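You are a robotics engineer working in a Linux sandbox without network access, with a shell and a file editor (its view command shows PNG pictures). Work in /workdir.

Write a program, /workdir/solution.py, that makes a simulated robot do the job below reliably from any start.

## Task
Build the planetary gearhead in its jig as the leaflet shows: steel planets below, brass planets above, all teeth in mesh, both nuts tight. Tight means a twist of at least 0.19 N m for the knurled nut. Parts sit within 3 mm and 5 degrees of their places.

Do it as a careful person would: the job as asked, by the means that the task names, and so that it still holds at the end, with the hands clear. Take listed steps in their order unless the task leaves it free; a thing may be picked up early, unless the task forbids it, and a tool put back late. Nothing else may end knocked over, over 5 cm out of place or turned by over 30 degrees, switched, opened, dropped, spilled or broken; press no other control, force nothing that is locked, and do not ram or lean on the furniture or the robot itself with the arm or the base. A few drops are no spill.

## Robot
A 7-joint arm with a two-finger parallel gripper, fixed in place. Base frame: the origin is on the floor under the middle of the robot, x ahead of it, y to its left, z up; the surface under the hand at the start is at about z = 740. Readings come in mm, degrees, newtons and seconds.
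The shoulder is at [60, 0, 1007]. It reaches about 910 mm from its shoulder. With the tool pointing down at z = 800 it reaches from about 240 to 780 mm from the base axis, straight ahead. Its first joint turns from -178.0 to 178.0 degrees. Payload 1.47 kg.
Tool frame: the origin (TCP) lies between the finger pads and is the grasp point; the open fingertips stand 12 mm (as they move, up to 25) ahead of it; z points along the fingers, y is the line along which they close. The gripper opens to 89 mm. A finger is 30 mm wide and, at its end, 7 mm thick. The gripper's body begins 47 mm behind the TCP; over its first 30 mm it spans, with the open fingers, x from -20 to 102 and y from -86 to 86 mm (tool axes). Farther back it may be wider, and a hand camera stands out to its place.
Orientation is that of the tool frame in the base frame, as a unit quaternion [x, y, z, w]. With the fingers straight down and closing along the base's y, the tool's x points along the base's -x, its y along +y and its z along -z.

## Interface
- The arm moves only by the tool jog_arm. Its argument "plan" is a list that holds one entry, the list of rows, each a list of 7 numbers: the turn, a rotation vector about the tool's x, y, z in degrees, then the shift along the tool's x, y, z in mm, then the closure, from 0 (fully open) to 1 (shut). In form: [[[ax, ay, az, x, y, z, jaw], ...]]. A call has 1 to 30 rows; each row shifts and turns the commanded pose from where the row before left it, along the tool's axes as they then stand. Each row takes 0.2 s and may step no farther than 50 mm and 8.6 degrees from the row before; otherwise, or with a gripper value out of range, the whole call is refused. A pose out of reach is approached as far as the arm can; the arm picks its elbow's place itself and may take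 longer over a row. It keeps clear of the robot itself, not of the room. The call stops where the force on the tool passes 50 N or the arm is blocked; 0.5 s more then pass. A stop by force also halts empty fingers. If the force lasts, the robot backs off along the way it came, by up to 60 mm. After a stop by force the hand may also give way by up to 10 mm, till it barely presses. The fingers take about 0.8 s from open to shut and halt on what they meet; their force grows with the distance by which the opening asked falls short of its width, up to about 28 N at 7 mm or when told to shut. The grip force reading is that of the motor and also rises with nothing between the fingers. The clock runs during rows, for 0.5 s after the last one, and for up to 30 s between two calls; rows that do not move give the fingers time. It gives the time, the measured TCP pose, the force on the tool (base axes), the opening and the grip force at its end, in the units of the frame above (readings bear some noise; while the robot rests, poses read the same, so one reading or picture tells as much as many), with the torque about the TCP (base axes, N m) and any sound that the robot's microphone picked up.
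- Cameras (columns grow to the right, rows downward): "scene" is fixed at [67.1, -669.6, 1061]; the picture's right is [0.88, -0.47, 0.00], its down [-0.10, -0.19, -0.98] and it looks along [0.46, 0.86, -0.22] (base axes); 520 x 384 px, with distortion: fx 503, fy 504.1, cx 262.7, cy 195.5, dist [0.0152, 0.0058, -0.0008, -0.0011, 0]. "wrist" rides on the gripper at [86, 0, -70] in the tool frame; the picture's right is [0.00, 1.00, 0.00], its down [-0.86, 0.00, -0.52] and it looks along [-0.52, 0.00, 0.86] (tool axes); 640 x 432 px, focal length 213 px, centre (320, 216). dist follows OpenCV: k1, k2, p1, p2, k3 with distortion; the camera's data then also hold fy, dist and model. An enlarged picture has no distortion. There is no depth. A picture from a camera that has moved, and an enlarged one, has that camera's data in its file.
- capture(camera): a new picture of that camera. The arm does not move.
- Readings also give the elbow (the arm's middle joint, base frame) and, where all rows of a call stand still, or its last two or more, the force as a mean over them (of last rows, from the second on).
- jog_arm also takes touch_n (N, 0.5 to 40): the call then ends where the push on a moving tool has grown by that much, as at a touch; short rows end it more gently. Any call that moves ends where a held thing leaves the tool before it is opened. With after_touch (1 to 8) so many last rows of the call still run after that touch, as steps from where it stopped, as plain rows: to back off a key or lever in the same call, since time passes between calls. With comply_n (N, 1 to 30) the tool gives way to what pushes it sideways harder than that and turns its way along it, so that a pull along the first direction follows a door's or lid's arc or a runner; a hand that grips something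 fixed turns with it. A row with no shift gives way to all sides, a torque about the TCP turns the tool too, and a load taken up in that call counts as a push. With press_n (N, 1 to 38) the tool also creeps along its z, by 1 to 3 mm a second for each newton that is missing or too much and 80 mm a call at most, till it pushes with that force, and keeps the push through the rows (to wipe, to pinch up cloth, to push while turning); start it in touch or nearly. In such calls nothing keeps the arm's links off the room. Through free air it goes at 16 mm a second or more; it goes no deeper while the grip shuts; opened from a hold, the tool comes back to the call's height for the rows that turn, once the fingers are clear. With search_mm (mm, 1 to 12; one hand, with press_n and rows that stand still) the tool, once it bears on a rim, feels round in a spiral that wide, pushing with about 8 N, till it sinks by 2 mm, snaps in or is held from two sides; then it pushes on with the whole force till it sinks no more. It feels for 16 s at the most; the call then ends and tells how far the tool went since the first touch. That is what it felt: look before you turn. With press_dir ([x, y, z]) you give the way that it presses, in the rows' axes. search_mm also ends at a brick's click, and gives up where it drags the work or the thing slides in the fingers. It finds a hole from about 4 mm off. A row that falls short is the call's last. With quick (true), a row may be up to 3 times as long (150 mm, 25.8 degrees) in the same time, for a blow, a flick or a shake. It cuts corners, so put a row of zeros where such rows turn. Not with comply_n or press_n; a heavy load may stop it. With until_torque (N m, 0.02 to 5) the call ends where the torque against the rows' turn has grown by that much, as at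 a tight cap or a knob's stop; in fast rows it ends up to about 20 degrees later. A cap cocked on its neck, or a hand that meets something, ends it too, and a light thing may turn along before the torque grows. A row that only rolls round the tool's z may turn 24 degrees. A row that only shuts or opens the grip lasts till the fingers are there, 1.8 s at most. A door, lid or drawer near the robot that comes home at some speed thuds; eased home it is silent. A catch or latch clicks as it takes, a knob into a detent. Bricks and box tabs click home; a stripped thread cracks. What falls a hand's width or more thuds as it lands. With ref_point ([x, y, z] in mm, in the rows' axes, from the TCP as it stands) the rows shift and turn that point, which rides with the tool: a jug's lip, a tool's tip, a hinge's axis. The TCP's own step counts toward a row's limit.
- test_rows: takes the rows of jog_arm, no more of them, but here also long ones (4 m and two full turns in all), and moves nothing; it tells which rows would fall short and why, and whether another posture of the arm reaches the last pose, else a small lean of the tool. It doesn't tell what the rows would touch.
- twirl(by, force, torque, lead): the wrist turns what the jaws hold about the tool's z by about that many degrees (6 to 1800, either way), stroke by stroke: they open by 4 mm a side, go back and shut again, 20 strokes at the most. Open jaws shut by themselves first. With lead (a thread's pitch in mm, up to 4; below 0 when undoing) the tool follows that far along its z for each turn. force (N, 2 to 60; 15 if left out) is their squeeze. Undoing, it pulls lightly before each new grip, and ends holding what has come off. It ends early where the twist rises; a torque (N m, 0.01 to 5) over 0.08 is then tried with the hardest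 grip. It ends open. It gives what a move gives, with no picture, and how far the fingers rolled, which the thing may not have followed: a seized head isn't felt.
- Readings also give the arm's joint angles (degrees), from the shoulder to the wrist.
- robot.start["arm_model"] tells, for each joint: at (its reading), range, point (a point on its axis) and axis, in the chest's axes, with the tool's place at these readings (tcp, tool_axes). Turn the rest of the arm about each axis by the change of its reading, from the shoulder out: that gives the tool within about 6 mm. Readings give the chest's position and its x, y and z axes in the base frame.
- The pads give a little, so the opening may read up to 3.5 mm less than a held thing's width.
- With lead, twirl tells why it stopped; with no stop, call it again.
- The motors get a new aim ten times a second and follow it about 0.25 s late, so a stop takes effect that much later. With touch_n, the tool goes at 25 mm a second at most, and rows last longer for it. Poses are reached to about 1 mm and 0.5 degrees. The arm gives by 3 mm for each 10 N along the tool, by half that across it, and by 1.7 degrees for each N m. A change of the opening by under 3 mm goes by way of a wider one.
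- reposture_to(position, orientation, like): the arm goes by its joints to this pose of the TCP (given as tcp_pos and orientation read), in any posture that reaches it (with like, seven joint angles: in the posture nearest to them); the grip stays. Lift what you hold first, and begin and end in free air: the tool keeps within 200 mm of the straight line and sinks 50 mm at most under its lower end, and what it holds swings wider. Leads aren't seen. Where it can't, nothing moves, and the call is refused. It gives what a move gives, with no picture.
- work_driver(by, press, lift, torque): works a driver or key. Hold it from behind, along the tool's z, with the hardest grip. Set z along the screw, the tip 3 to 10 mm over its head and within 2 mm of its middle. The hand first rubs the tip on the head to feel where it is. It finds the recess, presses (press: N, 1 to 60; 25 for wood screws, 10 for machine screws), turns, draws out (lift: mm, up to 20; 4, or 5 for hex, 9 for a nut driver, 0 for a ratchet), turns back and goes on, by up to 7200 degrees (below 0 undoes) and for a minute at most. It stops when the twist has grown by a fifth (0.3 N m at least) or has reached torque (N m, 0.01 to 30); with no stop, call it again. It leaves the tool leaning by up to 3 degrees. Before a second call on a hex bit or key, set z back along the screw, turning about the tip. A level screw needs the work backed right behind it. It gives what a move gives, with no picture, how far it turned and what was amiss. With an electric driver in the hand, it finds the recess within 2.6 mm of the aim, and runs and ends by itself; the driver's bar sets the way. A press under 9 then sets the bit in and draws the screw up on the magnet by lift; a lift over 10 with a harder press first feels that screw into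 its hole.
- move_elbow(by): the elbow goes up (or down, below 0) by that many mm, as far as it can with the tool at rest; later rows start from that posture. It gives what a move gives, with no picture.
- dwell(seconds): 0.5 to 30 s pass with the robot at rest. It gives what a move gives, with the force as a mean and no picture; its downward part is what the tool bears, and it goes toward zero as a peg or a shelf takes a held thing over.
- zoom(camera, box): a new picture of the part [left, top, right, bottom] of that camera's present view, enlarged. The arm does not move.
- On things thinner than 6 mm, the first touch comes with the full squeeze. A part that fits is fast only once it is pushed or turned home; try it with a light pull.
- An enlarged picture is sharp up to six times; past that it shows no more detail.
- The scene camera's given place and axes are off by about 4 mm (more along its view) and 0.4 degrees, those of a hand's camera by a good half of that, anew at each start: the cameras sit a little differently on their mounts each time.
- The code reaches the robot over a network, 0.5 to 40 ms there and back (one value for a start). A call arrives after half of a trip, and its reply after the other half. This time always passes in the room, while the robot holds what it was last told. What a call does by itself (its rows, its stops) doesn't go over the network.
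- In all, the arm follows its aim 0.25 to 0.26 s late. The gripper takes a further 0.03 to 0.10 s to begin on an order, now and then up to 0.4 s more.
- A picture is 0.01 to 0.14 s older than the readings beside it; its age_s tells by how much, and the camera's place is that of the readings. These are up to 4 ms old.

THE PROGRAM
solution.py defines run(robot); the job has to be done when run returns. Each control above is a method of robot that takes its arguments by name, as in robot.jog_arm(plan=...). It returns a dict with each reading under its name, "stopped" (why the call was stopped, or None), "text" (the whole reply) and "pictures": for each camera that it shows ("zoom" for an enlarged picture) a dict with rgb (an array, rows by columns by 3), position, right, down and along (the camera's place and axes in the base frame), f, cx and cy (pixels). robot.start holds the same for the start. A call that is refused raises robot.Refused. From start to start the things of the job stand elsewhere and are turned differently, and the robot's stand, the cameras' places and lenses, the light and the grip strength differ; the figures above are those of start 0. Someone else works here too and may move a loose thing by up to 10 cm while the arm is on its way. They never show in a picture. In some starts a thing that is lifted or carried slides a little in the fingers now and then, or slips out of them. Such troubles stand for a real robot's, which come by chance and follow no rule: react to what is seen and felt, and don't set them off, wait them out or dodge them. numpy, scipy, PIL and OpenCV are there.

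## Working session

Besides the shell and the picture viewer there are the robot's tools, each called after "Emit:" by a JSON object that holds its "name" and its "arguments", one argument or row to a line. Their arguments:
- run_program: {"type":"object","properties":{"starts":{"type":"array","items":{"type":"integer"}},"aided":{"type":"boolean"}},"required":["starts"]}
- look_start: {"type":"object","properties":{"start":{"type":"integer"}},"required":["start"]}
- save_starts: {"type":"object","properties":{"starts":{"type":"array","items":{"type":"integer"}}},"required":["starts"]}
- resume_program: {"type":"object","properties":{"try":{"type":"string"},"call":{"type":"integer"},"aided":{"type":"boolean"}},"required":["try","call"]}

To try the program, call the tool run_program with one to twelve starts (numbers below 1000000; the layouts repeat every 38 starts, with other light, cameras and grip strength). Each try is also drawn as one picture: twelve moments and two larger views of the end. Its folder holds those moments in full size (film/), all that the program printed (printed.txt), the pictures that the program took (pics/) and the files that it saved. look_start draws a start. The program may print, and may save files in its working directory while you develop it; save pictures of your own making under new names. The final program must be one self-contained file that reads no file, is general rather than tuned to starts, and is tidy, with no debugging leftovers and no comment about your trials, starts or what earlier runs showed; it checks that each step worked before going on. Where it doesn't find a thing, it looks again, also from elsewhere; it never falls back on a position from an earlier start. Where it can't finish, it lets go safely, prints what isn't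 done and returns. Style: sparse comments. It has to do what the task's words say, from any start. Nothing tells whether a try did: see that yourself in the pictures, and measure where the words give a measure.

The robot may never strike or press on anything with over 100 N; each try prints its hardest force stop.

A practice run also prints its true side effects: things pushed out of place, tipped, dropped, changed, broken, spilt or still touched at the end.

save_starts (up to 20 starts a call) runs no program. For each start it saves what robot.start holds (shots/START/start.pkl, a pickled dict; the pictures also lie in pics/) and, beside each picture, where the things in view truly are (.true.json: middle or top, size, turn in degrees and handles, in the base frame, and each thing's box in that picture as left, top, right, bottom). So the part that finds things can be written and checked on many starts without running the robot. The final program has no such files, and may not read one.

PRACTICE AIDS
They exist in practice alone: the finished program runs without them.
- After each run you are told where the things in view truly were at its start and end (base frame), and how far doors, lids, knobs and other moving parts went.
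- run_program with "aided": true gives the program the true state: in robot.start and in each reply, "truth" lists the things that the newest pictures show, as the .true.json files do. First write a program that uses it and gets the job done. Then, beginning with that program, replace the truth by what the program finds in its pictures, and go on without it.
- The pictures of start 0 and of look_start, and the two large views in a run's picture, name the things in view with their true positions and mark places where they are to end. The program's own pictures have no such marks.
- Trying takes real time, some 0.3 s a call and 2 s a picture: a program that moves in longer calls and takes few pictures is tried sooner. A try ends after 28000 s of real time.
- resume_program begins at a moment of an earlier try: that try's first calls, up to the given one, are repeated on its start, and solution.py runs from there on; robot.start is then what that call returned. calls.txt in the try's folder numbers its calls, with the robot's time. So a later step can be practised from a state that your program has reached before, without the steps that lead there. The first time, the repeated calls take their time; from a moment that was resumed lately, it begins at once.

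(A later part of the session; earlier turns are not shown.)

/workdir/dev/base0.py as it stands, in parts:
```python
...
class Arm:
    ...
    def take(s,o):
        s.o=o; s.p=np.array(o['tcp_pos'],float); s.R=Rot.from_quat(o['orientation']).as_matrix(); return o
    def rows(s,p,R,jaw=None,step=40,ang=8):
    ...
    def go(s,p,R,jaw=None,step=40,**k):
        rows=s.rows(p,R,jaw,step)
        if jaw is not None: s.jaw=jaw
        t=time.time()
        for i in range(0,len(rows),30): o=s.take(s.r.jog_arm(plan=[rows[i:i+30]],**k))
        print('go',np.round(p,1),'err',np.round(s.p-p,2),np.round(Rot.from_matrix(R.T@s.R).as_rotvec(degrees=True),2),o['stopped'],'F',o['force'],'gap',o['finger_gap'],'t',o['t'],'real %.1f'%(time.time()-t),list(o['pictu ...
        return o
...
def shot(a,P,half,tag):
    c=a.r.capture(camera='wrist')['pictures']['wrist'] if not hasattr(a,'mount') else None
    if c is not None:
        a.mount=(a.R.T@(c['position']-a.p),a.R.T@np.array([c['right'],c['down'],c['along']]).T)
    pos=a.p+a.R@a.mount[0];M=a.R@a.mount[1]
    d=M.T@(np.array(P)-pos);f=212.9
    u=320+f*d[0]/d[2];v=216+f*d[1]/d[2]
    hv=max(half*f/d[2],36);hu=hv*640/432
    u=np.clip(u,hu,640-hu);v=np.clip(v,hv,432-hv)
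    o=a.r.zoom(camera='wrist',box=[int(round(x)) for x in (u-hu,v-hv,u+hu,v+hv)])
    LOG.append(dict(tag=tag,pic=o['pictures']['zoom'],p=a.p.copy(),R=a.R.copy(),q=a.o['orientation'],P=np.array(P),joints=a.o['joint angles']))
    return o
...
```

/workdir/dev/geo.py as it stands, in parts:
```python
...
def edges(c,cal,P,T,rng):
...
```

```bash
cd /workdir; cat > dev/a_vision.py <<'E'
"""Builds the two-stage planetary gearhead in its jig, in the leaflet's order."""
import cv2
import numpy as np
from scipy.optimize import least_squares
from scipy.spatial.transform import Rotation

UP = np.array([0.0, 0.0, 1.0])
BENCH_Z = 740.0


# ---------------------------------------------------------------- geometry

def unit(v):
    return v / np.linalg.norm(v, axis=-1, keepdims=True)


def wrap(angle, period=360.0):
    return (angle + period / 2) % period - period / 2


def rot(vector):
    return Rotation.from_rotvec(vector, degrees=True).as_matrix()


def rotvec(matrix):
    return Rotation.from_matrix(matrix).as_rotvec(degrees=True)


def rot_z(angle):
    return rot([0, 0, angle])


def polar(radius, angle, z=0.0):
    return np.array([radius * np.cos(np.radians(angle)), radius * np.sin(np.radians(angle)), z])


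def lean_of(axis):
    """Rotation vector of the shortest turn from straight up to the axis."""
    side = np.cross(UP, axis)
    size = np.linalg.norm(side)
    return side / max(size, 1e-9) * np.degrees(np.arctan2(size, axis[2]))


class Pose:
    def __init__(self, p, R=None):
        self.p = np.array(p, float)
        self.R = np.eye(3) if R is None else np.array(R, float)

    def __mul__(self, other):
        return Pose(self.p + self.R @ other.p, self.R @ other.R)

    def inverse(self):
        return Pose(-self.R.T @ self.p, self.R.T)

    def apply(self, points):
        return np.asarray(points, float) @ self.R.T + self.p

    def shifted(self, by):
        return Pose(self.p + by, self.R)

    @property
    def yaw(self):
        R = rot(lean_of(self.R[:, 2])).T @ self.R
        return float(np.degrees(np.arctan2(R[1, 0], R[0, 0])))

    @property
    def tilt(self):
        return float(np.linalg.norm(lean_of(self.R[:, 2])))


def upright(p, yaw=0.0):
    return Pose(p, rot_z(yaw))


# ---------------------------------------------------------------- edge models

class Shape:
    """Edges of a part, in mm from the middle of its foot: steps, bright ridges and shaft outlines."""

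    def __init__(self):
        self.points, self.tangents = np.zeros((0, 3)), np.zeros((0, 3))
        self.ridge = np.zeros(0, bool)
        self.shafts = []

    def add(self, points, tangents, ridge=False):
        self.points = np.vstack([self.points, points])
        self.tangents = np.vstack([self.tangents, np.broadcast_to(tangents, points.shape)])
        self.ridge = np.r_[self.ridge, np.full(len(points), ridge)]
        return self

    def arc(self, radius, z, count, at=(0, 0), start=0.0, end=360.0):
        a = np.radians(start + (np.arange(count) + 0.5) * (end - start) / count)
        points = np.c_[at[0] + radius * np.cos(a), at[1] + radius * np.sin(a), np.full(count, z)]
        return self.add(points, np.c_[-np.sin(a), np.cos(a), 0 * a])

    def line(self, a, b, count, ridge=False):
        a, b = np.array(a, float), np.array(b, float)
        return self.add(a + np.outer((np.arange(count) + 0.5) / count, b - a), unit(b - a), ridge)

    def teeth(self, number, first, inner, outer, z, count):
        for angle in first + np.arange(number) * 360 / number:
            self.line(polar(inner, angle, z), polar(outer, angle, z), count, ridge=True)
        return self

    def shaft(self, radius, low, high, count, at=(0, 0)):
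        self.shafts.append((np.array([at[0], at[1], 0.0]), radius, np.linspace(low, high, count)))
        return self

    def eared(self, z):
        for s in (1, -1):
            self.arc(29.8, z, 36, start=90 * s - 72, end=90 * s + 72)
            self.line((47.9 * s, -5, z), (47.9 * s, 5, z), 6)
            for t in (1, -1):
                self.line((31 * s, 7.9 * t, z), (45 * s, 7.9 * t, z), 12)
        return self

    def seen_from(self, eye):
        points, tangents, ridge = [self.points], [self.tangents], [self.ridge]
        for centre, radius, heights in self.shafts:
            across = (eye - centre) * [1, 1, 0]
            if np.linalg.norm(across) < 0.25 * abs(eye[2] - heights[-1]):
                continue
            side = np.cross(UP, unit(across)) * radius
            for s in (1, -1):
                points.append(centre + s * side + np.outer(heights, UP))
                tangents.append(np.tile(UP, (len(heights), 1)))
                ridge.append(np.zeros(len(heights), bool))
        return np.vstack(points), np.vstack(tangents), np.concatenate(ridge)


PIN_RADIUS = 16.8
STUD = 40.0


def carrier_shape(top):
    shape = Shape().arc(21.0, top - 0.3, 72)
    for angle in (0, 120, 240):
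        at = polar(PIN_RADIUS, angle)
        shape.arc(1.4, top + 11.6, 12, at).arc(2.45, top + 10.2, 12, at).shaft(2.5, top + 2, top + 9, 6, at)
    return shape


def make_shapes():
    planet = Shape().arc(6.58, 12, 36).arc(3.4, 12, 24).teeth(12, 0, 7.2, 9.4, 12, 4)
    housing = Shape().eared(27.8).arc(12.85, 28, 36).arc(11.3, 28, 24).arc(7.9, 28, 24)
    ring = Shape().eared(21.2).arc(27.3, 21.4, 60).teeth(36, 5, 24.2, 26.2, 21.0, 2)
    cover = Shape().eared(9.9).arc(17.58, 12.1, 60)
    for s in (1, -1):
        housing.shaft(2.5, 35, 75, 10, (STUD * s, 0))
        ring.arc(3.6, 21.4, 16, (STUD * s, 0))
        cover.arc(3.6, 10, 16, (STUD * s, 0))
    sun = Shape().arc(4.0, 33, 24).arc(5.9, 31, 24).shaft(5.95, 18, 30, 8).teeth(12, 0, 7.2, 9.4, 14, 4)
    return {'housing': housing, 'output': carrier_shape(52.2), 'middle': carrier_shape(20.4), 'steel': planet,
            'brass': planet, 'ring': ring, 'sun': sun, 'cover': cover,
            'nut': Shape().arc(12.08, 20, 60).arc(3.2, 20, 24)}


SHAPES = make_shapes()


# ---------------------------------------------------------------- pictures

class View:
    def __init__(self, picture, mount):
        self.rgb = np.asarray(picture['rgb'])
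        self.f, self.centre = float(picture['f']), np.array([picture['cx'], picture['cy']], float)
        u, _, v = np.linalg.svd(np.array([picture['right'], picture['down'], picture['along']], float).T)
        self.told = Pose(picture['position'], u @ v)
        self.size = np.array(self.rgb.shape[1::-1], float)
        self.smooth = cv2.GaussianBlur(self.rgb.astype(np.float32), (0, 0), 0.8)
        self.correct(mount)

    def correct(self, mount):
        self.camera = self.told * Pose(mount[:3], rot(mount[3:]))

    def depth(self, points):
        return (points - self.camera.p) @ self.camera.R[:, 2]

    def project(self, points):
        d = (points - self.camera.p) @ self.camera.R
        return self.centre + self.f * d[..., :2] / np.maximum(d[..., 2:], 1e-3)

    def on_plane(self, pixels, z):
        pixels = np.asarray(pixels, float)
        rays = np.concatenate([(pixels - self.centre) / self.f, np.ones(pixels.shape[:-1] + (1,))], -1)
        rays = rays @ self.camera.R.T
        return self.camera.p + rays * (z - self.camera.p[2]) / np.minimum(rays[..., 2:], -1e-3)

    def inside(self, pixels, margin=1.0):
        return np.all((pixels >= margin) & (pixels <= self.size - 1 - margin), axis=-1)

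    def sample(self, pixels, image=None):
        grid = pixels.reshape(-1, pixels.shape[-2], 2).astype(np.float32)
        image = self.smooth if image is None else image
        out = cv2.remap(image, grid, None, cv2.INTER_LINEAR, borderMode=cv2.BORDER_REPLICATE)
        return out.reshape(pixels.shape[:-1] + image.shape[2:])

    def response(self, points, tangents, ridge, offsets):
        """Edge strength (0 to 1) at offsets (mm) across model edges; also their pixels, normals and px per mm."""
        pixels = self.project(points)
        along = unit(self.project(points + 0.1 * tangents) - pixels + 1e-9)
        normal = np.stack([along[..., 1], -along[..., 0]], -1)
        scale = self.f / np.maximum(self.depth(points), 1.0)
        at = pixels[..., None, :] + normal[..., None, :] * (scale[..., None] * offsets)[..., None]
        reach = np.where(ridge, np.maximum(0.45 * scale, 1.5), 1.0)
        step = (normal * reach[..., None])[..., None, :]
        left, middle, right = self.sample(at - step), self.sample(at), self.sample(at + step)
        line = np.maximum((middle - np.maximum(left, right)).sum(-1), 0) / 1.7
        strength = np.where(ridge[..., None], line, np.linalg.norm(right - left, axis=-1))
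        return strength / (strength + 12.0) * self.inside(at, 3), pixels, normal, scale


def match(shape, view, pose, reach):
    """Model points that have an edge within reach (mm), with that edge's pixel, normal and weight."""
    points, tangents, ridge = shape.seen_from(pose.inverse().apply(view.camera.p))
    offsets = np.linspace(-reach, reach, 2 * int(np.clip(reach / 0.06, 6, 30)) + 1)
    g, pixels, normal, scale = view.response(pose.apply(points), tangents @ pose.R.T, ridge, offsets)
    peak = (g[:, 1:-1] >= g[:, :-2]) & (g[:, 1:-1] > g[:, 2:])
    rated = g[:, 1:-1] * peak * (1 - 0.5 * (offsets[1:-1] / reach) ** 2)
    k, i = rated.argmax(1) + 1, np.arange(len(points))
    a, b, c = g[i, k - 1], g[i, k], g[i, k + 1]
    shift = offsets[k] + (offsets[1] - offsets[0]) * np.clip(0.5 * (a - c) / (a - 2 * b + c - 1e-9), -1, 1)
    weight = b * (rated.max(1) > 0.15)
    return points, pixels + normal * (shift * scale)[:, None], normal, weight, shift


STANDING = (50, 50, 0.01, 0.01, 0.01, 50)
FREE = (50, 50, 50, 50, 50, 50)


def refine(shape, views, pose, sigma=STANDING, reaches=(1.2, 0.8, 0.5, 0.35, 0.35), axes=np.eye(3)):
    """Fits the pose to the edges. sigma: how far it may shift (mm) and turn (degrees) along and about axes."""
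    first = pose
    pivot = shape.points.mean(0) * UP
    prior = 0.15 / (np.array(sigma, float) * np.r_[1, 1, 1, np.full(3, np.pi / 180)])
    for reach in reaches:
        found = [match(shape, view, pose, reach) for view in views]
        for _ in range(3):
            middle = pose.apply(pivot)
            gone = np.r_[axes.T @ (middle - first.apply(pivot)), axes.T @ np.radians(rotvec(pose.R @ first.R.T))]
            rows, errors = [np.diag(prior)], [-prior * gone]
            for view, (points, pixels, normal, weight, _) in zip(views, found):
                world = pose.apply(points)
                now = view.project(world)
                slope = np.c_[normal, -((now - view.centre) * normal).sum(1) / view.f] @ view.camera.R.T
                error = ((pixels - now) * normal).sum(1) * view.depth(world) / view.f
                w = np.sqrt(weight / (1 + (error / (0.35 * reach)) ** 2))
                rows.append(np.c_[slope @ axes, np.cross(world - middle, slope) @ axes] * w[:, None])
                errors.append(error * w)
            step = np.linalg.lstsq(np.vstack(rows), np.concatenate(errors), rcond=None)[0]
            R = rot(np.degrees(axes @ step[3:])) @ pose.R
            pose = Pose(middle + axes @ step[:3] - R @ pivot, R)
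    return pose, support(shape, views, pose)


def support(shape, views, pose):
    """Mean strength of the edges that lie on the model."""
    parts = []
    for view in views:
        _, _, _, weight, shift = match(shape, view, pose, 0.6)
        parts.append(weight * np.exp(-(shift / 0.3) ** 2))
    return float(np.concatenate(parts).mean())


def rate(shape, view, poses, slack=0.0):
    """Mean edge strength on the model for each of some poses that lie close together."""
    points, tangents, ridge = shape.seen_from(poses[len(poses) // 2].inverse().apply(view.camera.p))
    R, p = np.array([q.R for q in poses]), np.array([q.p for q in poses])
    offsets = np.array([-slack, 0, slack]) if slack else np.zeros(1)
    out = []
    for i in range(0, len(poses), 60):
        turned = R[i:i + 60].transpose(0, 2, 1)
        g = view.response(points @ turned + p[i:i + 60, None], tangents @ turned, ridge[None], offsets)[0]
        out.append(g.max(-1).mean(-1))
    return np.concatenate(out)


def best_turn(shape, view, pose, span, step, slack=0.15):
    poses = [pose * upright([0, 0, 0], a) for a in np.arange(-span / 2, span / 2, step)]
    return poses[int(np.argmax(rate(shape, view, poses, slack)))]


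def best_shift(shape, view, pose, span, step, axes=np.eye(3)[:, :2]):
    g = np.arange(-span, span + step / 2, step)
    poses = [pose.shifted(axes @ [a, b]) for a in g for b in g]
    return poses[int(np.argmax(rate(shape, view, poses, step / 2.5)))]


# ---------------------------------------------------------------- the jig and the camera's mount

JIG_TOP = 40.0
LOCATORS = [np.array([[s * u, t * v, JIG_TOP + z] for u in (34.15, 45.95)
                      for v, z in ((8.73, 0.4), (14.92, 0.4), (14.92, 6), (10.1, 6), (8.73, 3.8))])
            for s in (1, -1) for t in (1, -1)]


def yellowness(rgb):
    rgb = rgb.astype(np.float32)
    return (rgb[..., 0] + rgb[..., 1]) / 2 - rgb[..., 2]


def outside(corners, pixels):
    """Signed distance of pixels from the convex outline of the corners."""
    hull = corners[cv2.convexHull(corners.astype(np.float32), returnPoints=False)[:, 0]]
    side = unit(np.roll(hull, -1, 0) - hull)
    normal = np.c_[side[:, 1], -side[:, 0]]
    normal *= np.sign(((hull - hull.mean(0)) * normal).sum(1))[:, None]
    return ((pixels[:, None] - hull) * normal).sum(-1).max(1)


def locator_outlines(view, jig):
    yellow = yellowness(view.rgb)
    out = []
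    for corners in LOCATORS:
        pixels = view.project(jig.apply(corners))
        size = np.ptp(pixels, axis=0).max()
        if not view.inside(pixels, 0.4 * size).all():
            continue
        low = np.maximum(pixels.min(0) - 0.6 * size, 0).astype(int)
        high = (pixels.max(0) + 0.6 * size).astype(int)
        patch = cv2.resize(yellow[low[1]:high[1], low[0]:high[0]], None, fx=4, fy=4, interpolation=cv2.INTER_CUBIC)
        level = np.percentile(patch, 97)
        area = cv2.contourArea(cv2.convexHull(pixels.astype(np.float32)))
        mask = (patch > 0.35 * level).astype(np.uint8)
        for contour in cv2.findContours(mask, cv2.RETR_EXTERNAL, cv2.CHAIN_APPROX_NONE)[0]:
            if level > 25 and 0.85 < cv2.contourArea(contour) / 16 / area < 1.15:
                edge = (contour[::max(1, len(contour) // 40), 0] + 0.5) / 4 - 0.5 + low
                if np.linalg.norm(edge.mean(0) - pixels.mean(0)) < 0.55 * size:
                    out.append((corners, edge))
    return out


def calibrate(views, jig, mount):
    """The jig's pose and the error of the camera's mount, from the locators seen from all sides."""
    x = np.r_[jig.p, jig.yaw, mount]
    spread = np.r_[1e3, 1e3, 3.0, 1e3, 2.0, 2.0, 2.0, 0.3, 0.3, 0.3]
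    usual = np.r_[jig.p[:2], BENCH_Z, jig.yaw, np.zeros(6)]

    def errors(x, outlines):
        pose, out = upright(x[:3], x[3]), [(x - usual) / spread * 0.3]
        for view, seen in zip(views, outlines):
            view.correct(x[4:])
            scale = view.depth(pose.apply(UP * JIG_TOP)) / view.f
            out += [outside(view.project(pose.apply(corners)), edge) * scale for corners, edge in seen]
        return np.concatenate(out)

    for _ in range(2):
        errors(x, [[] for _ in views])
        outlines = [locator_outlines(view, upright(x[:3], x[3])) for view in views]
        fit = least_squares(errors, x, args=(outlines,), loss='soft_l1', f_scale=0.3)
        x = fit.x
    return upright(x[:3], x[3]), x[4:], sum(map(len, outlines)), float(np.median(np.abs(fit.fun)))


E
cat > dev/b_arm.py <<'E'
# ---------------------------------------------------------------- the arm

OPEN = 89.0
SHOULDER = np.array([60.0, 0.0, 1007.0])
FLIP = np.diag([1.0, -1.0, -1.0])
CAMERA = np.array([86.0, 0.0, -70.0])
LEVEL = np.zeros(3)
ROLL_LIMIT = 166.0


class Trouble(Exception):
    pass


def tip_ahead(gap):
    """How far the fingertips stand ahead of the TCP."""
    return np.sqrt(55.0 ** 2 - (gap / 2 - 9.0) ** 2) - 30.0


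def azimuth(p):
    return float(np.degrees(np.arctan2(p[1] - SHOULDER[1], p[0] - SHOULDER[0])))


class Aim(Pose):
    """A tool pose. The heading of the tool's x is not wrapped, so it also fixes the wrist's roll."""

    def __init__(self, p, heading, lean=LEVEL):
        self.heading, self.lean = float(heading), np.array(lean, float)
        super().__init__(p, rot(lean) @ rot_z(heading) @ FLIP)

    @staticmethod
    def of(pose, near):
        turned = Pose(pose.p, pose.R @ FLIP)
        return Aim(pose.p, near + wrap(turned.yaw - near), lean_of(turned.R[:, 2]))

    def shifted(self, by):
        return Aim(self.p + by, self.heading, self.lean)

    def at_height(self, z):
        return self.shifted(UP * (z - self.p[2]))

    def toward(self, other, t):
        return Aim(self.p + t * (other.p - self.p), self.heading + t * (other.heading - self.heading),
                   self.lean + t * (other.lean - self.lean))

    def in_reach(self, margin=8.0):
        flange = self.p - 247.0 * self.R[:, 2]
        inward = SHOULDER - flange
        inward = unit(inward - (inward @ self.R[:, 2]) * self.R[:, 2])
        stretch = np.linalg.norm(flange + 76.0 * inward - SHOULDER)
        return 150.0 < stretch < 645.0 - margin and abs(azimuth(self.p) - self.heading) <= ROLL_LIMIT


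class Arm:
    def __init__(self, robot):
        self.robot = robot
        self.mount = np.zeros(6)
        self.jaw = 0.0
        start = robot.start
        self.pose = Aim(start['tcp_pos'], azimuth(start['tcp_pos']) - start['joint angles'][6])
        self.read(start)
        view = View(start['pictures']['wrist'], self.mount)
        self.camera = self.pose.inverse() * view.told
        self.focal, self.centre, self.size = view.f, view.centre, view.size

    def read(self, reply, near=None):
        measured = Pose(reply['tcp_pos'], Rotation.from_quat(reply['orientation']).as_matrix())
        if near is None:
            near = azimuth(measured.p) - reply['joint angles'][6]
        self.pose = Aim.of(measured, near)
        self.gap = float(reply['finger_gap'])
        self.force = np.array(reply.get('mean force', reply['force']), float)
        self.reply = reply
        return reply

    def run(self, rows, **options):
        rows = [[float(v) for v in row] for row in rows]
        for i in range(0, len(rows), 30):
            self.read(self.robot.jog_arm(plan=[rows[i:i + 30]], **options))
            if self.reply['stopped']:
                break
        return self.reply['stopped']

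    def still(self, count=1):
        return [[0, 0, 0, 0, 0, 0, self.jaw]] * count

    def rows_through(self, aims, step, turn=8.0):
        rows, last = [], self.pose
        for aim in aims:
            tipping = np.linalg.norm(aim.lean - last.lean)
            count = max(np.linalg.norm(aim.p - last.p) / step, (abs(aim.heading - last.heading) + tipping) / turn)
            count = max(1, int(np.ceil(count)))
            previous = last
            for i in range(count):
                here = last.toward(aim, (i + 1) / count)
                change = previous.inverse() * here
                rows.append([*rotvec(change.R), *change.p, self.jaw])
                previous = here
            last = aim
        return rows

    def move(self, *aims, step=40.0, **options):
        return self.run(self.rows_through(aims, step), **options)

    def glide(self, aim, step=5.0, comply=30.0, **options):
        """A short move in the compliant mode, which lands more exactly."""
        return self.run(self.rows_through([aim], step, 3.0), comply_n=comply, **options)

    def settle(self, aim, within=0.25):
        for _ in range(5):
            off = aim.p - self.pose.p
            if np.hypot(*off[:2]) < within and abs(off[2]) < 0.8 and np.linalg.norm(rotvec(aim.R.T @ self.pose.R)) < 0.35:
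                return
            self.glide(aim)

    def set_gap(self, gap):
        self.jaw = float(np.clip(1 - gap / OPEN, 0, 1))
        self.run(self.still(2))

    def unwind(self, aim):
        """Goes by the joints to the aim, with the elbow up."""
        turn = azimuth(aim.p)
        self.read(self.robot.reposture_to(
            position=[float(v) for v in aim.p], orientation=[float(v) for v in Rotation.from_matrix(aim.R).as_quat()],
            like=[turn, 0.0, 0.0, 110.0, 0.0, 70.0, turn - aim.heading]))

    def look(self, point, radius):
        """An enlarged picture of the ball about the point."""
        d = (self.pose * self.camera).inverse().apply(point)
        middle = self.centre + self.focal * d[:2] / d[2]
        half = radius * self.focal * np.linalg.norm(d) / d[2] ** 2
        half = np.clip(half / self.size[1], 1 / 12, 0.5) * self.size
        middle = np.clip(middle, half, self.size - half)
        box = [int(round(v)) for v in (*(middle - half), *(middle + half))]
        return View(self.robot.zoom(camera='wrist', box=box)['pictures']['zoom'], self.mount)


E
cat > /tmp/t.py <<'E'
import pickle,time
exec(open('dev/a_vision.py').read())
np.set_printoptions(precision=2,suppress=True,linewidth=200)
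B=pickle.load(open('runs/006_start0/log.pkl','rb'))
V=[View(e['pic'],np.zeros(6)) for e in B if e['tag']=='jig']
t=time.time();jig,m,n,e=calibrate(V,upright([541,50,740],89),np.zeros(6));print(jig.p,jig.yaw,m,n,e,time.time()-t)
A=pickle.load(open('runs/005_start0/log.pkl','rb'))
N={'output housing':('housing',-163,180),'output carrier':('output',-40,120),'middle carrier':('middle',72,120),'sun gear':('sun',-95,30),'steel planet gear':('steel',-15,30),'toothed ring':('ring',81,180),'brass planet gear':('brass',-111,30),'input cover':('cover',-49,180),'knurled nut':('nut',0,10)}
for n,(k,yaw,per) in N.items():
    L=[e for e in A if e['tag']==n][0::2];V=[View(e['pic'],m) for e in L]
    p0=upright([*L[0]['P'][:2],jig.p[2]],yaw)
    for vs,sg in (([V[0]],STANDING),([V[1]],STANDING),(V,(50,50,50,.01,.01,50)),([V[1]],FREE)):
        t=time.time();p=best_shift(SHAPES[k],vs[0],p0,3,.5);p,s=refine(SHAPES[k],vs,p,sg)
        print(k,len(vs),p.p-p0.p,round(wrap(p.yaw-yaw,per),2),round(p.tilt,2),round(s,2),round(time.time()-t,2))
E
python3 /tmp/t.py
```

```text
[540.33  51.16 739.16] 89.94754718881153 [-1.05  0.49  1.14  0.02 -0.04  0.11] 36 0.11899370013228741 1.613961935043335
housing 1 [ 0.55  0.73 -0.  ] -0.01 0.0 0.56 0.08
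housing 1 [ 0.46  0.9  -0.  ] -0.11 0.0 0.64 0.09
housing 2 [ 0.5   0.74 -0.24] -0.08 0.0 0.6 0.11
housing 1 [ 0.38  1.09 -0.04] -0.1 0.42 0.65 0.11
output 1 [ 0.26  0.11 -0.  ] 0.43 0.0 0.4 0.07
output 1 [0.48 0.48 0.  ] 0.13 0.0 0.58 0.08
output 2 [ 0.47  0.19 -0.31] 0.15 0.0 0.48 0.09
output 1 [1.19 2.78 1.25] 0.29 1.24 0.6 0.08
middle 1 [0.24 1.04 0.  ] -0.15 0.0 0.56 0.06
middle 1 [-0.11  1.16 -0.  ] -0.15 0.0 0.56 0.09
middle 2 [ 0.03  1.   -0.3 ] -0.09 0.0 0.52 0.08
middle 1 [0.05 1.45 0.06] -0.18 0.86 0.61 0.07
sun 1 [0.51 1.13 0.  ] -0.38 0.0 0.7 0.05
sun 1 [ 0.25  1.29 -0.  ] -0.01 0.0 0.45 0.04
sun 2 [ 0.44  1.14 -0.43] -0.38 0.0 0.53 0.07
sun 1 [0.66 2.58 0.05] 0.12 2.46 0.55 0.06
steel 1 [0.7  1.49 0.  ] 0.39 0.0 0.9 0.06
steel 1 [ 0.63  1.64 -0.  ] 0.38 0.0 0.9 0.06
steel 2 [ 0.67  1.49 -0.23] 0.37 0.0 0.89 0.07
steel 1 [ 0.63  1.05 -0.72] 0.4 0.67 0.9 0.04
ring 1 [0.74 1.15 0.  ] -0.46 0.0 0.66 0.08
ring 1 [ 0.25  1.21 -0.  ] -0.49 0.0 0.81 0.1
ring 2 [ 0.28  1.07 -0.24] -0.48 0.0 0.55 0.1
ring 1 [ 0.24  0.91 -0.48] -0.49 0.09 0.84 0.08
brass 1 [ 0.3   1.24 -0.  ] 0.23 0.0 0.87 0.03
brass 1 [-0.11  1.59 -0.  ] 0.25 0.0 0.88 0.03
brass 2 [ 0.24  1.24 -0.55] 0.22 0.0 0.7 0.04
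brass 1 [-0.08  1.07 -0.65] 0.25 0.48 0.88 0.03
cover 1 [ 0.49  1.5  -0.  ] -0.29 0.0 0.63 0.06
cover 1 [ 0.42  1.64 -0.  ] -0.36 0.0 0.64 0.06
cover 2 [ 0.48  1.49 -0.31] -0.32 0.0 0.65 0.07
cover 1 [ 0.61  0.89 -1.23] -0.19 0.71 0.71 0.06
nut 1 [ 0.22  1.13 -0.  ] 1.68 0.0 0.81 0.04
nut 1 [-0.04  1.39 -0.  ] 4.74 0.0 0.9 0.03
nut 2 [ 0.08  1.13 -0.4 ] 0.34 0.0 0.79 0.04
nut 1 [-0.01  1.07 -0.51] 0.0 0.1 0.91 0.03
```

```bash
cd /workdir; cat > dev/z_log.py <<'E'


# ---- development logging
import pickle as _pk, time as _time, os as _os
np.set_printoptions(precision=2, suppress=True, linewidth=220)
_LOG = []
_FITS = []


class _Rec:
    def __init__(self, robot, replay=None, upto=0):
        self._r, self.Refused = robot, robot.Refused
        self._replay, self._upto, self._n = replay, upto, 0
        self.start = replay[0][2] if replay else robot.start
        _LOG.append(('start', {}, self.start))

    def __getattr__(self, name):
        def call(**k):
            self._n += 1
            if self._n <= self._upto:
                n, _, out = self._replay[self._n]
                assert n == name, ('replay differs', self._n, n, name)
                if isinstance(out, str):
                    _LOG.append((name, k, out))
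                    raise self.Refused(out)
                out = dict(out)
                out['pictures'] = {c: dict(p, rgb=cv2.imdecode(p['rgb'], 1)) for c, p in out['pictures'].items()}
            else:
                try:
                    out = getattr(self._r, name)(**k)
                except self.Refused as e:
                    _LOG.append((name, k, str(e)))
                    raise
            keep = dict(out)
            keep['pictures'] = {c: dict(p, rgb=cv2.imencode('.png', np.asarray(p['rgb']))[1]) for c, p in out.get('pictures', {}).items()}
            _LOG.append((name, k, keep))
            return out
        return call


def note(*a):
    print('[%d]' % (len(_LOG) - 1), *[round(float(x), 2) if isinstance(x, (float, np.floating)) else x for x in a])


def keep_fit(tag, kind, view, pose):
    _FITS.append((tag, kind, len(_LOG) - 1, view.camera.p, view.camera.R, pose.p, pose.R))


_run = run


def run(robot):
    replay = _pk.load(open(REPLAY[0], 'rb'))[0] if REPLAY else None
    t = _time.time()
    try:
        _run(_Rec(robot, replay, REPLAY[1] if REPLAY else 0))
    finally:
        _pk.dump((_LOG, _FITS), open('log.pkl', 'wb'))
        print('real', round(_time.time() - t), 's')
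E
cat > dev/build.sh <<'E'
#!/bin/bash
# usage: build.sh taskfile [run_dir call]
cd /workdir
{ cat dev/a_vision.py dev/b_arm.py ${1:-dev/c_task.py}; if [ -n "$2" ]; then echo "REPLAY = ('/workdir/runs/$2/log.pkl', $3)"; else echo "REPLAY = None"; fi; cat dev/z_log.py; } > solution.py
python3 -m py_compile solution.py
E
chmod +x dev/build.sh
cat > dev/show.py <<'E'
# usage: show.py run_dir [cols scale] [tags or call numbers...]  -> /tmp/a.png with overlays
import sys,pickle
exec(open('/workdir/dev/a_vision.py').read())
def load(run):
    import glob
    d=glob.glob('/workdir/runs/%s*'%run)[0]
    return pickle.load(open(d+'/log.pkl','rb'))
def picture(L,n):
    p=list(L[n][2]['pictures'].values())[-1];return dict(p,rgb=cv2.imdecode(p['rgb'],1) if n else p['rgb'])
def overlay(im,v,kind,pose,col=(255,0,0)):
    P,_,_=SHAPES[kind].seen_from(pose.inverse().apply(v.camera.p))
    for q in v.project(pose.apply(P)): cv2.circle(im,tuple(int(x) for x in np.round(q*16)),10,col,-1,cv2.LINE_AA,4)
def montage(ims,cols,sc,out='/tmp/a.png'):
    h=max(i.shape[0] for i in ims);w=max(i.shape[1] for i in ims)
    o=np.zeros((h*((len(ims)+cols-1)//cols),w*cols,3),'u1')
    for k,i in enumerate(ims): o[k//cols*h:k//cols*h+i.shape[0],k%cols*w:k%cols*w+i.shape[1]]=i
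    cv2.imwrite(out,cv2.resize(o,None,fx=sc,fy=sc,interpolation=cv2.INTER_AREA if sc<1 else cv2.INTER_CUBIC)[...,::-1])
bright=lambda im:(255*(im/255)**.7).astype('u1')
if __name__=='__main__':
    L,F=load(sys.argv[1]);cols,sc=int(sys.argv[2]),float(sys.argv[3]);sel=sys.argv[4:]
    ns=[n for n in range(1,len(L)) if not isinstance(L[n][2],str) and L[n][2]['pictures']]
    def want(n):
        for s in sel:
            if s[0].isdigit():
                a=[int(x) for x in s.split('-')]
                if a[0]<=n<=a[-1]: return True
            elif any(f[2]==n and s in f[0]+' '+f[1] for f in F): return True
        return not sel
    ims=[]
    for n in filter(want,ns):
        p=picture(L,n);im=bright(p['rgb']);v=View(p,np.zeros(6));t=str(n)
        for f in F:
            if f[2]==n:
                v.camera=Pose(f[3],f[4]);overlay(im,v,f[1],Pose(f[5],f[6]));t+=' '+f[0]+' '+f[1]
        if im.shape[1]==640 and p['f']>220: im=im[:,80:560].copy()
        cv2.putText(im,t[:40],(4,18),0,.6,(255,255,0),2);ims.append(im)
    print(len(ims));montage(ims,cols,sc)
E
cat > dev/t1.py <<'E'
NAMES = {'output housing': ('housing', 0), 'output carrier': ('output', 90), 'middle carrier': ('middle', 90), 'sun gear': ('sun', 15),
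         'steel planet gear': ('steel', 0), 'brass planet gear': ('brass', 0), 'toothed ring': ('ring', 0), 'input cover': ('cover', 0), 'knurled nut': ('nut', 0)}
GRIP = {'housing': (60, 17), 'output': (42.6, 46), 'middle': (42.6, 15), 'steel': (19, 2.5), 'brass': (19, 2.5), 'ring': (60, 6), 'sun': (12, 18), 'cover': (60, 1.5), 'nut': (25, 9)}
TOP = {'housing': 28, 'output': 52, 'middle': 20, 'steel': 12, 'brass': 12, 'ring': 21, 'sun': 25, 'cover': 10, 'nut': 20}
RAD = {'housing': 50, 'output': 26, 'middle': 26, 'steel': 12, 'brass': 12, 'ring': 50, 'sun': 14, 'cover': 50, 'nut': 15}


class Job:
    def __init__(self, robot):
        self.robot, self.arm = robot, Arm(robot)
        self.parts = [(NAMES[t['name']][0], upright([*t['centre'][:2], BENCH_Z], t['yaw'] + NAMES[t['name']][1])) for t in robot.start['truth'] if t['name'] in NAMES]

    def travel(self, aim, z=900):
        a = self.arm
        z = max(z, aim.p[2])
        a.move(a.pose.at_height(max(z, a.pose.p[2])), aim.at_height(z), aim)

    def view_from(self, point, heading, height, back=0.0, roll=0.0):
        aim = Aim([0, 0, 0], heading, polar(roll, heading))
        eye = point + rot(aim.lean) @ (UP * height + polar(back, heading))
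        self.travel(aim.shifted(eye - aim.R @ CAMERA))
        self.arm.run(self.arm.still())

    def find_jig(self, guess):
        views = []
        for heading, height, back, roll in ((90, 165, 0, 0), (90, 170, 86, 20), (135, 260, 60, 0), (30, 165, 40, -20), (-30, 165, 40, 20), (-90, 165, 0, 0), (-135, 260, 100, 0), (-90, 170, 86, -20)):
            self.view_from(guess.apply(UP * JIG_TOP), heading, height, back, roll)
            views.append(self.arm.look(guess.apply(UP * JIG_TOP), 58))
        self.jig, self.arm.mount, n, e = calibrate(views, guess, np.zeros(6))
        note('jig', self.jig.p, self.jig.yaw, self.arm.mount, n, e)

    def measure(self, kind, pose, heading, sigma=STANDING, span=3):
        top = pose.apply(UP * TOP[kind])
        self.view_from(top, heading, max(170, 960 - top[2]), 10)
        view = self.arm.look(top, RAD[kind])
        new, s = refine(SHAPES[kind], [view], best_shift(SHAPES[kind], view, pose, span, 0.5), sigma)
        keep_fit('measure', kind, view, new)
        note('measure', kind, new.p, new.p - pose.p, new.yaw, new.tilt, s)
        return new

    def in_hand(self, kind, held):
        a = self.arm
        pose = a.pose * held
        view = a.look(pose.apply(UP * TOP[kind]), RAD[kind])
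        new, s = refine(SHAPES[kind], [view], best_shift(SHAPES[kind], view, pose, 1.5, 0.5), (50, 50, 0.1, 1, 1, 50), axes=a.pose.R)
        free, s2 = refine(SHAPES[kind], [view], new, FREE)
        keep_fit('hand', kind, view, new)
        d, d2 = a.pose.R.T @ (new.apply(UP * TOP[kind]) - pose.apply(UP * TOP[kind])), a.pose.R.T @ (free.apply(UP * TOP[kind]) - pose.apply(UP * TOP[kind]))
        note('hand', kind, d, a.pose.R.T @ rotvec(new.R @ pose.R.T), s, 'free', d2, a.pose.R.T @ rotvec(free.R @ pose.R.T), s2, 'gap', a.gap)
        return a.pose.inverse() * new

    def fetch(self, kind, first, period, near, offset=0.0):
        a = self.arm
        i = [k for k, _ in self.parts].index(kind)
        pose = self.parts.pop(i)[1]
        pose.p[2] = self.jig.p[2]
        width, tip = GRIP[kind]
        heading = near + wrap(pose.yaw + first - near, period)
        pose = self.measure(kind, pose, heading)
        heading += wrap(pose.yaw + first - heading, period)
        aim = Aim(pose.p + UP * (tip + tip_ahead(width)) - polar(offset, heading), heading)
        a.jaw = 1 - (width + 10) / OPEN
        above = aim.shifted(UP * 35)
        self.travel(above, 870)
        a.settle(above)
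        stop = a.glide(aim, touch_n=5)
        a.settle(aim)
        a.set_gap(0)
        note('gripped', kind, stop, a.pose.p - aim.p, a.gap, a.force, a.reply['gripper_force'])
        held = a.pose.inverse() * pose
        a.glide(a.pose.shifted(UP * 15))
        return self.in_hand(kind, held)

    def insert(self, kind, held, target, near, rise, z=900, touch=6):
        a = self.arm
        above = Aim.of(target.shifted(UP * rise) * held.inverse(), near)
        self.travel(above, z)
        a.run(a.still())
        held = self.in_hand(kind, held)
        above = Aim.of(target.shifted(UP * rise) * held.inverse(), near)
        a.settle(above)
        note('above', a.pose.p - above.p, 'lean', above.lean, a.pose.heading)
        self.robot.zoom(camera='scene', box=self.box)
        stop = a.glide(above.shifted(-UP * (rise + 4)), step=3, comply=3, touch_n=touch)
        a.run(a.still(3))
        note('insert', kind, stop, 'part at', (a.pose * held).p - target.p, a.force)
        self.in_hand(kind, held)
        return held

    def release(self, kind, wider=8):
        a = self.arm
        a.set_gap(GRIP[kind][0] + wider)
        note('released', a.gap, a.force)
        a.glide(a.pose.shifted(UP * 30), step=10)
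        self.robot.zoom(camera='scene', box=self.box)


def run(robot):
    j = Job(robot)
    a = j.arm
    j.box = [255, 175, 370, 260]
    a.unwind(Aim([450, 100, 950], 62))
    scene = View(robot.start['pictures']['scene'], np.zeros(6))
    for gap in (89, 60, 25):
        a.set_gap(gap)
        u, v = scene.project(a.pose.p + UP * 45)
        robot.zoom(camera='scene', box=[int(u - 68), int(v - 50), int(u + 68), int(v + 50)])
        note('gripper', a.pose.p, a.pose.heading, a.gap)
    a.set_gap(89)
    j.find_jig(upright([540, 50, BENCH_Z], 90))
    held = j.fetch('housing', 0, 180, 20)
    j.insert('housing', held, j.jig.shifted(UP * 26), 90, 22, 900) if abs(wrap(Pose([0, 0, 0], held.R.T @ FLIP).yaw)) < 90 else j.insert('housing', held, j.jig.shifted(UP * 26) * upright([0, 0, 0], 180), 90, 22, 900)
    seat = a.pose * held
    j.release('housing')
    base = j.measure('housing', upright(seat.p, seat.yaw), 90, (50, 50, 50, .01, .01, 50))
    top = base.apply(UP * 28)
    held = j.fetch('output', 0, 60, 90)
    yaw = (Aim([0, 0, 0], 90) * held).yaw
    held = j.insert('output', held, upright(top - UP * 45, yaw), 90, 50, 950)
    seat = a.pose * held
    j.release('output')
    carrier = j.measure('output', upright(seat.p, seat.yaw), 90, (50, 50, 50, .01, .01, 50))
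E
dev/build.sh dev/t1.py
```

```text
(no output)
```

Emit:
{"name": "run_program", "arguments": {
  "starts": [0],
  "aided": true
}}

```text
start 0: the program ran to its end; ended at 104 s after 101 calls; force stops 0; side effects: none; picture: runs/009_start0/film.png
truly, at the start (base frame, mm): output housing middle [394.0, 302.0, 788.0], turned -163.0 degrees; output carrier middle [596.0, 5.0, 772.0], turned -130.0 degrees; middle carrier middle [599.0, -119.0, 756.0], turned -18.0 degrees; sun gear middle [396.0, 119.0, 756.0], turned -110.0 degrees; steel planet gear middle [732.0, 148.0, 746.0], turned -15.0 degrees; steel planet gear middle [704.0, 68.0, 746.0], turned 79.0 degrees; steel planet gear middle [703.0, -39.0, 746.0], turned 6.0 degrees; toothed ring middle [629.0, 120.0, 751.0], turned 81.0 degrees; brass planet gear middle [677.0, -177.0, 746.0], turned -111.0 degrees; brass planet gear middle [562.0, -109.0, 746.0], turned 31.0 degrees; brass planet gear middle [704.0, -132.0, 746.0], turned -23.0 degrees; toothed ring middle [387.0, 17.0, 751.0], turned -75.0 degrees; input cover middle [452.0, -150.0, 746.0], turned -49.0 degrees; knurled nut middle [543.0, -207.0, 750.0], turned 134.0 degrees; knurled nut middle [670.0, -84.0, 750.0], turned 48.0 degrees; carrier stand middle [515.0, 245.0, 752.0], turned -90.0 degrees
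truly, at the end (base frame, mm): output housing middle [540.0, 50.0, 813.0], turned -90.0 degrees; output carrier middle [540.0, 50.0, 782.0], turned -120.0 degrees; middle carrier middle [599.0, -119.0, 756.0], turned -18.0 degrees; sun gear middle [396.0, 119.0, 756.0], turned -110.0 degrees; steel planet gear middle [732.0, 148.0, 746.0], turned -15.0 degrees; steel planet gear middle [704.0, 68.0, 746.0], turned 79.0 degrees; steel planet gear middle [703.0, -39.0, 746.0], turned 6.0 degrees; toothed ring middle [629.0, 120.0, 751.0], turned 81.0 degrees; brass planet gear middle [677.0, -177.0, 746.0], turned -111.0 degrees; brass planet gear middle [562.0, -109.0, 746.0], turned 31.0 degrees; brass planet gear middle [704.0, -132.0, 746.0], turned -23.0 degrees; toothed ring middle [387.0, 17.0, 751.0], turned -75.0 degrees; input cover middle [452.0, -150.0, 746.0], turned -49.0 degrees; knurled nut middle [543.0, -207.0, 750.0], turned 134.0 degrees; knurled nut middle [670.0, -84.0, 750.0], turned 48.0 degrees; carrier stand middle [515.0, 245.0, 752.0], turned -90.0 degrees
[3] gripper [449.7 100.5 949.4] 62.1 89.0
[5] gripper [449.7 100.6 949.5] 62.1 60.2
[7] gripper [449.7 100.6 949.5] 62.1 25.0
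[32] jig [540.28  51.31 740.17] 90.09 [-0.98  0.77  0.27 -0.04 -0.02 -0.09] 28 0.13
[35] measure housing [394.74 302.99 740.17] [ 0.74  0.99 -0.  ] -162.96 0.0 0.6
[48] gripped housing None [ 0.36 -0.89  1.  ] 60.1 [-0.76 -1.79  1.98] 27.8
[50] hand housing [ 0.19 -0.18  0.01] [-0.02  0.06  0.1 ] 0.43 free [ 0.19 -0.19  0.  ] [-0.17  0.05  0.06] 0.43 gap 60.1
[53] hand housing [0.16 1.3  0.2 ] [-0.21  0.17 -0.38] 0.48 free [-0.21  1.29  0.6 ] [-0.37 -0.19 -0.25] 0.49 gap 60.1
[56] above [-0.06  0.01  0.49] lean [-0.38  0.03  0.  ] 89.84
[59] insert housing stopped in row 9: the force on the tool changed by as much as was asked; the commanded pose now lies on the row's line, as far along as the tool got part at [-0.36 -0.26  0.29] [-0.03  0.06 -1.98]
[60] hand housing [-0.37  0.46  0.16] [-0.13 -0.06  0.07] 0.48 free [-0.72  0.47  0.54] [-0.12 -0.46  0.01] 0.49 gap 60.1
[61] released 68.5 [-0.19 -0.12 -0.75]
[66] measure housing [540.39  51.32 766.47] [ 1.87  0.5  -0.2 ] -90.33 0.0 0.61
[69] measure output [596.48   6.59 740.17] [0.48 1.59 0.  ] -39.83 0.0 0.46
[81] gripped output stopped in row 6: the force on the tool changed by as much as was asked; the commanded pose now lies on the row's line, as far along as the tool got [-0.68  0.21  0.32] 42.4 [-0.29  1.8  -0.06] 27.5
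[83] hand output [-0.76 -0.69  0.  ] [-0.75  0.44 -0.11] 0.61 free [-0.75 -0.68 -0.01] [-0.85  0.46 -0.11] 0.61 gap 42.4
[86] hand output [-0.26  0.36 -0.03] [-0.04 -0.14  0.18] 0.59 free [-0.18  0.35 -0.1 ] [-0.01 -0.11  0.17] 0.59 gap 42.4
[91] above [-0.76  0.78 -0.27] lean [-0.4   1.02  0.  ] 90.16
[94] insert output stopped in row 18: the force on the tool changed by as much as was asked; the commanded pose now lies on the row's line, as far along as the tool got part at [-0.4  -0.33  0.13] [-0.47  0.01  0.18]
[95] hand output [-0.97  0.11  0.02] [1.63 0.11 2.86] 0.42 free [-1.01  0.02  0.16] [2.09 0.68 3.01] 0.42 gap 42.4
[96] released 51.0 [ 0.07  0.03 -0.29]
[101] measure output [540.03  51.73 751.91] [0.03 0.74 2.31] -29.74 0.0 0.54
real 139 s
```

```bash
cd /workdir; python3 dev/show.py 009 4 0.9 1-8 50-101
```

```text
16
```

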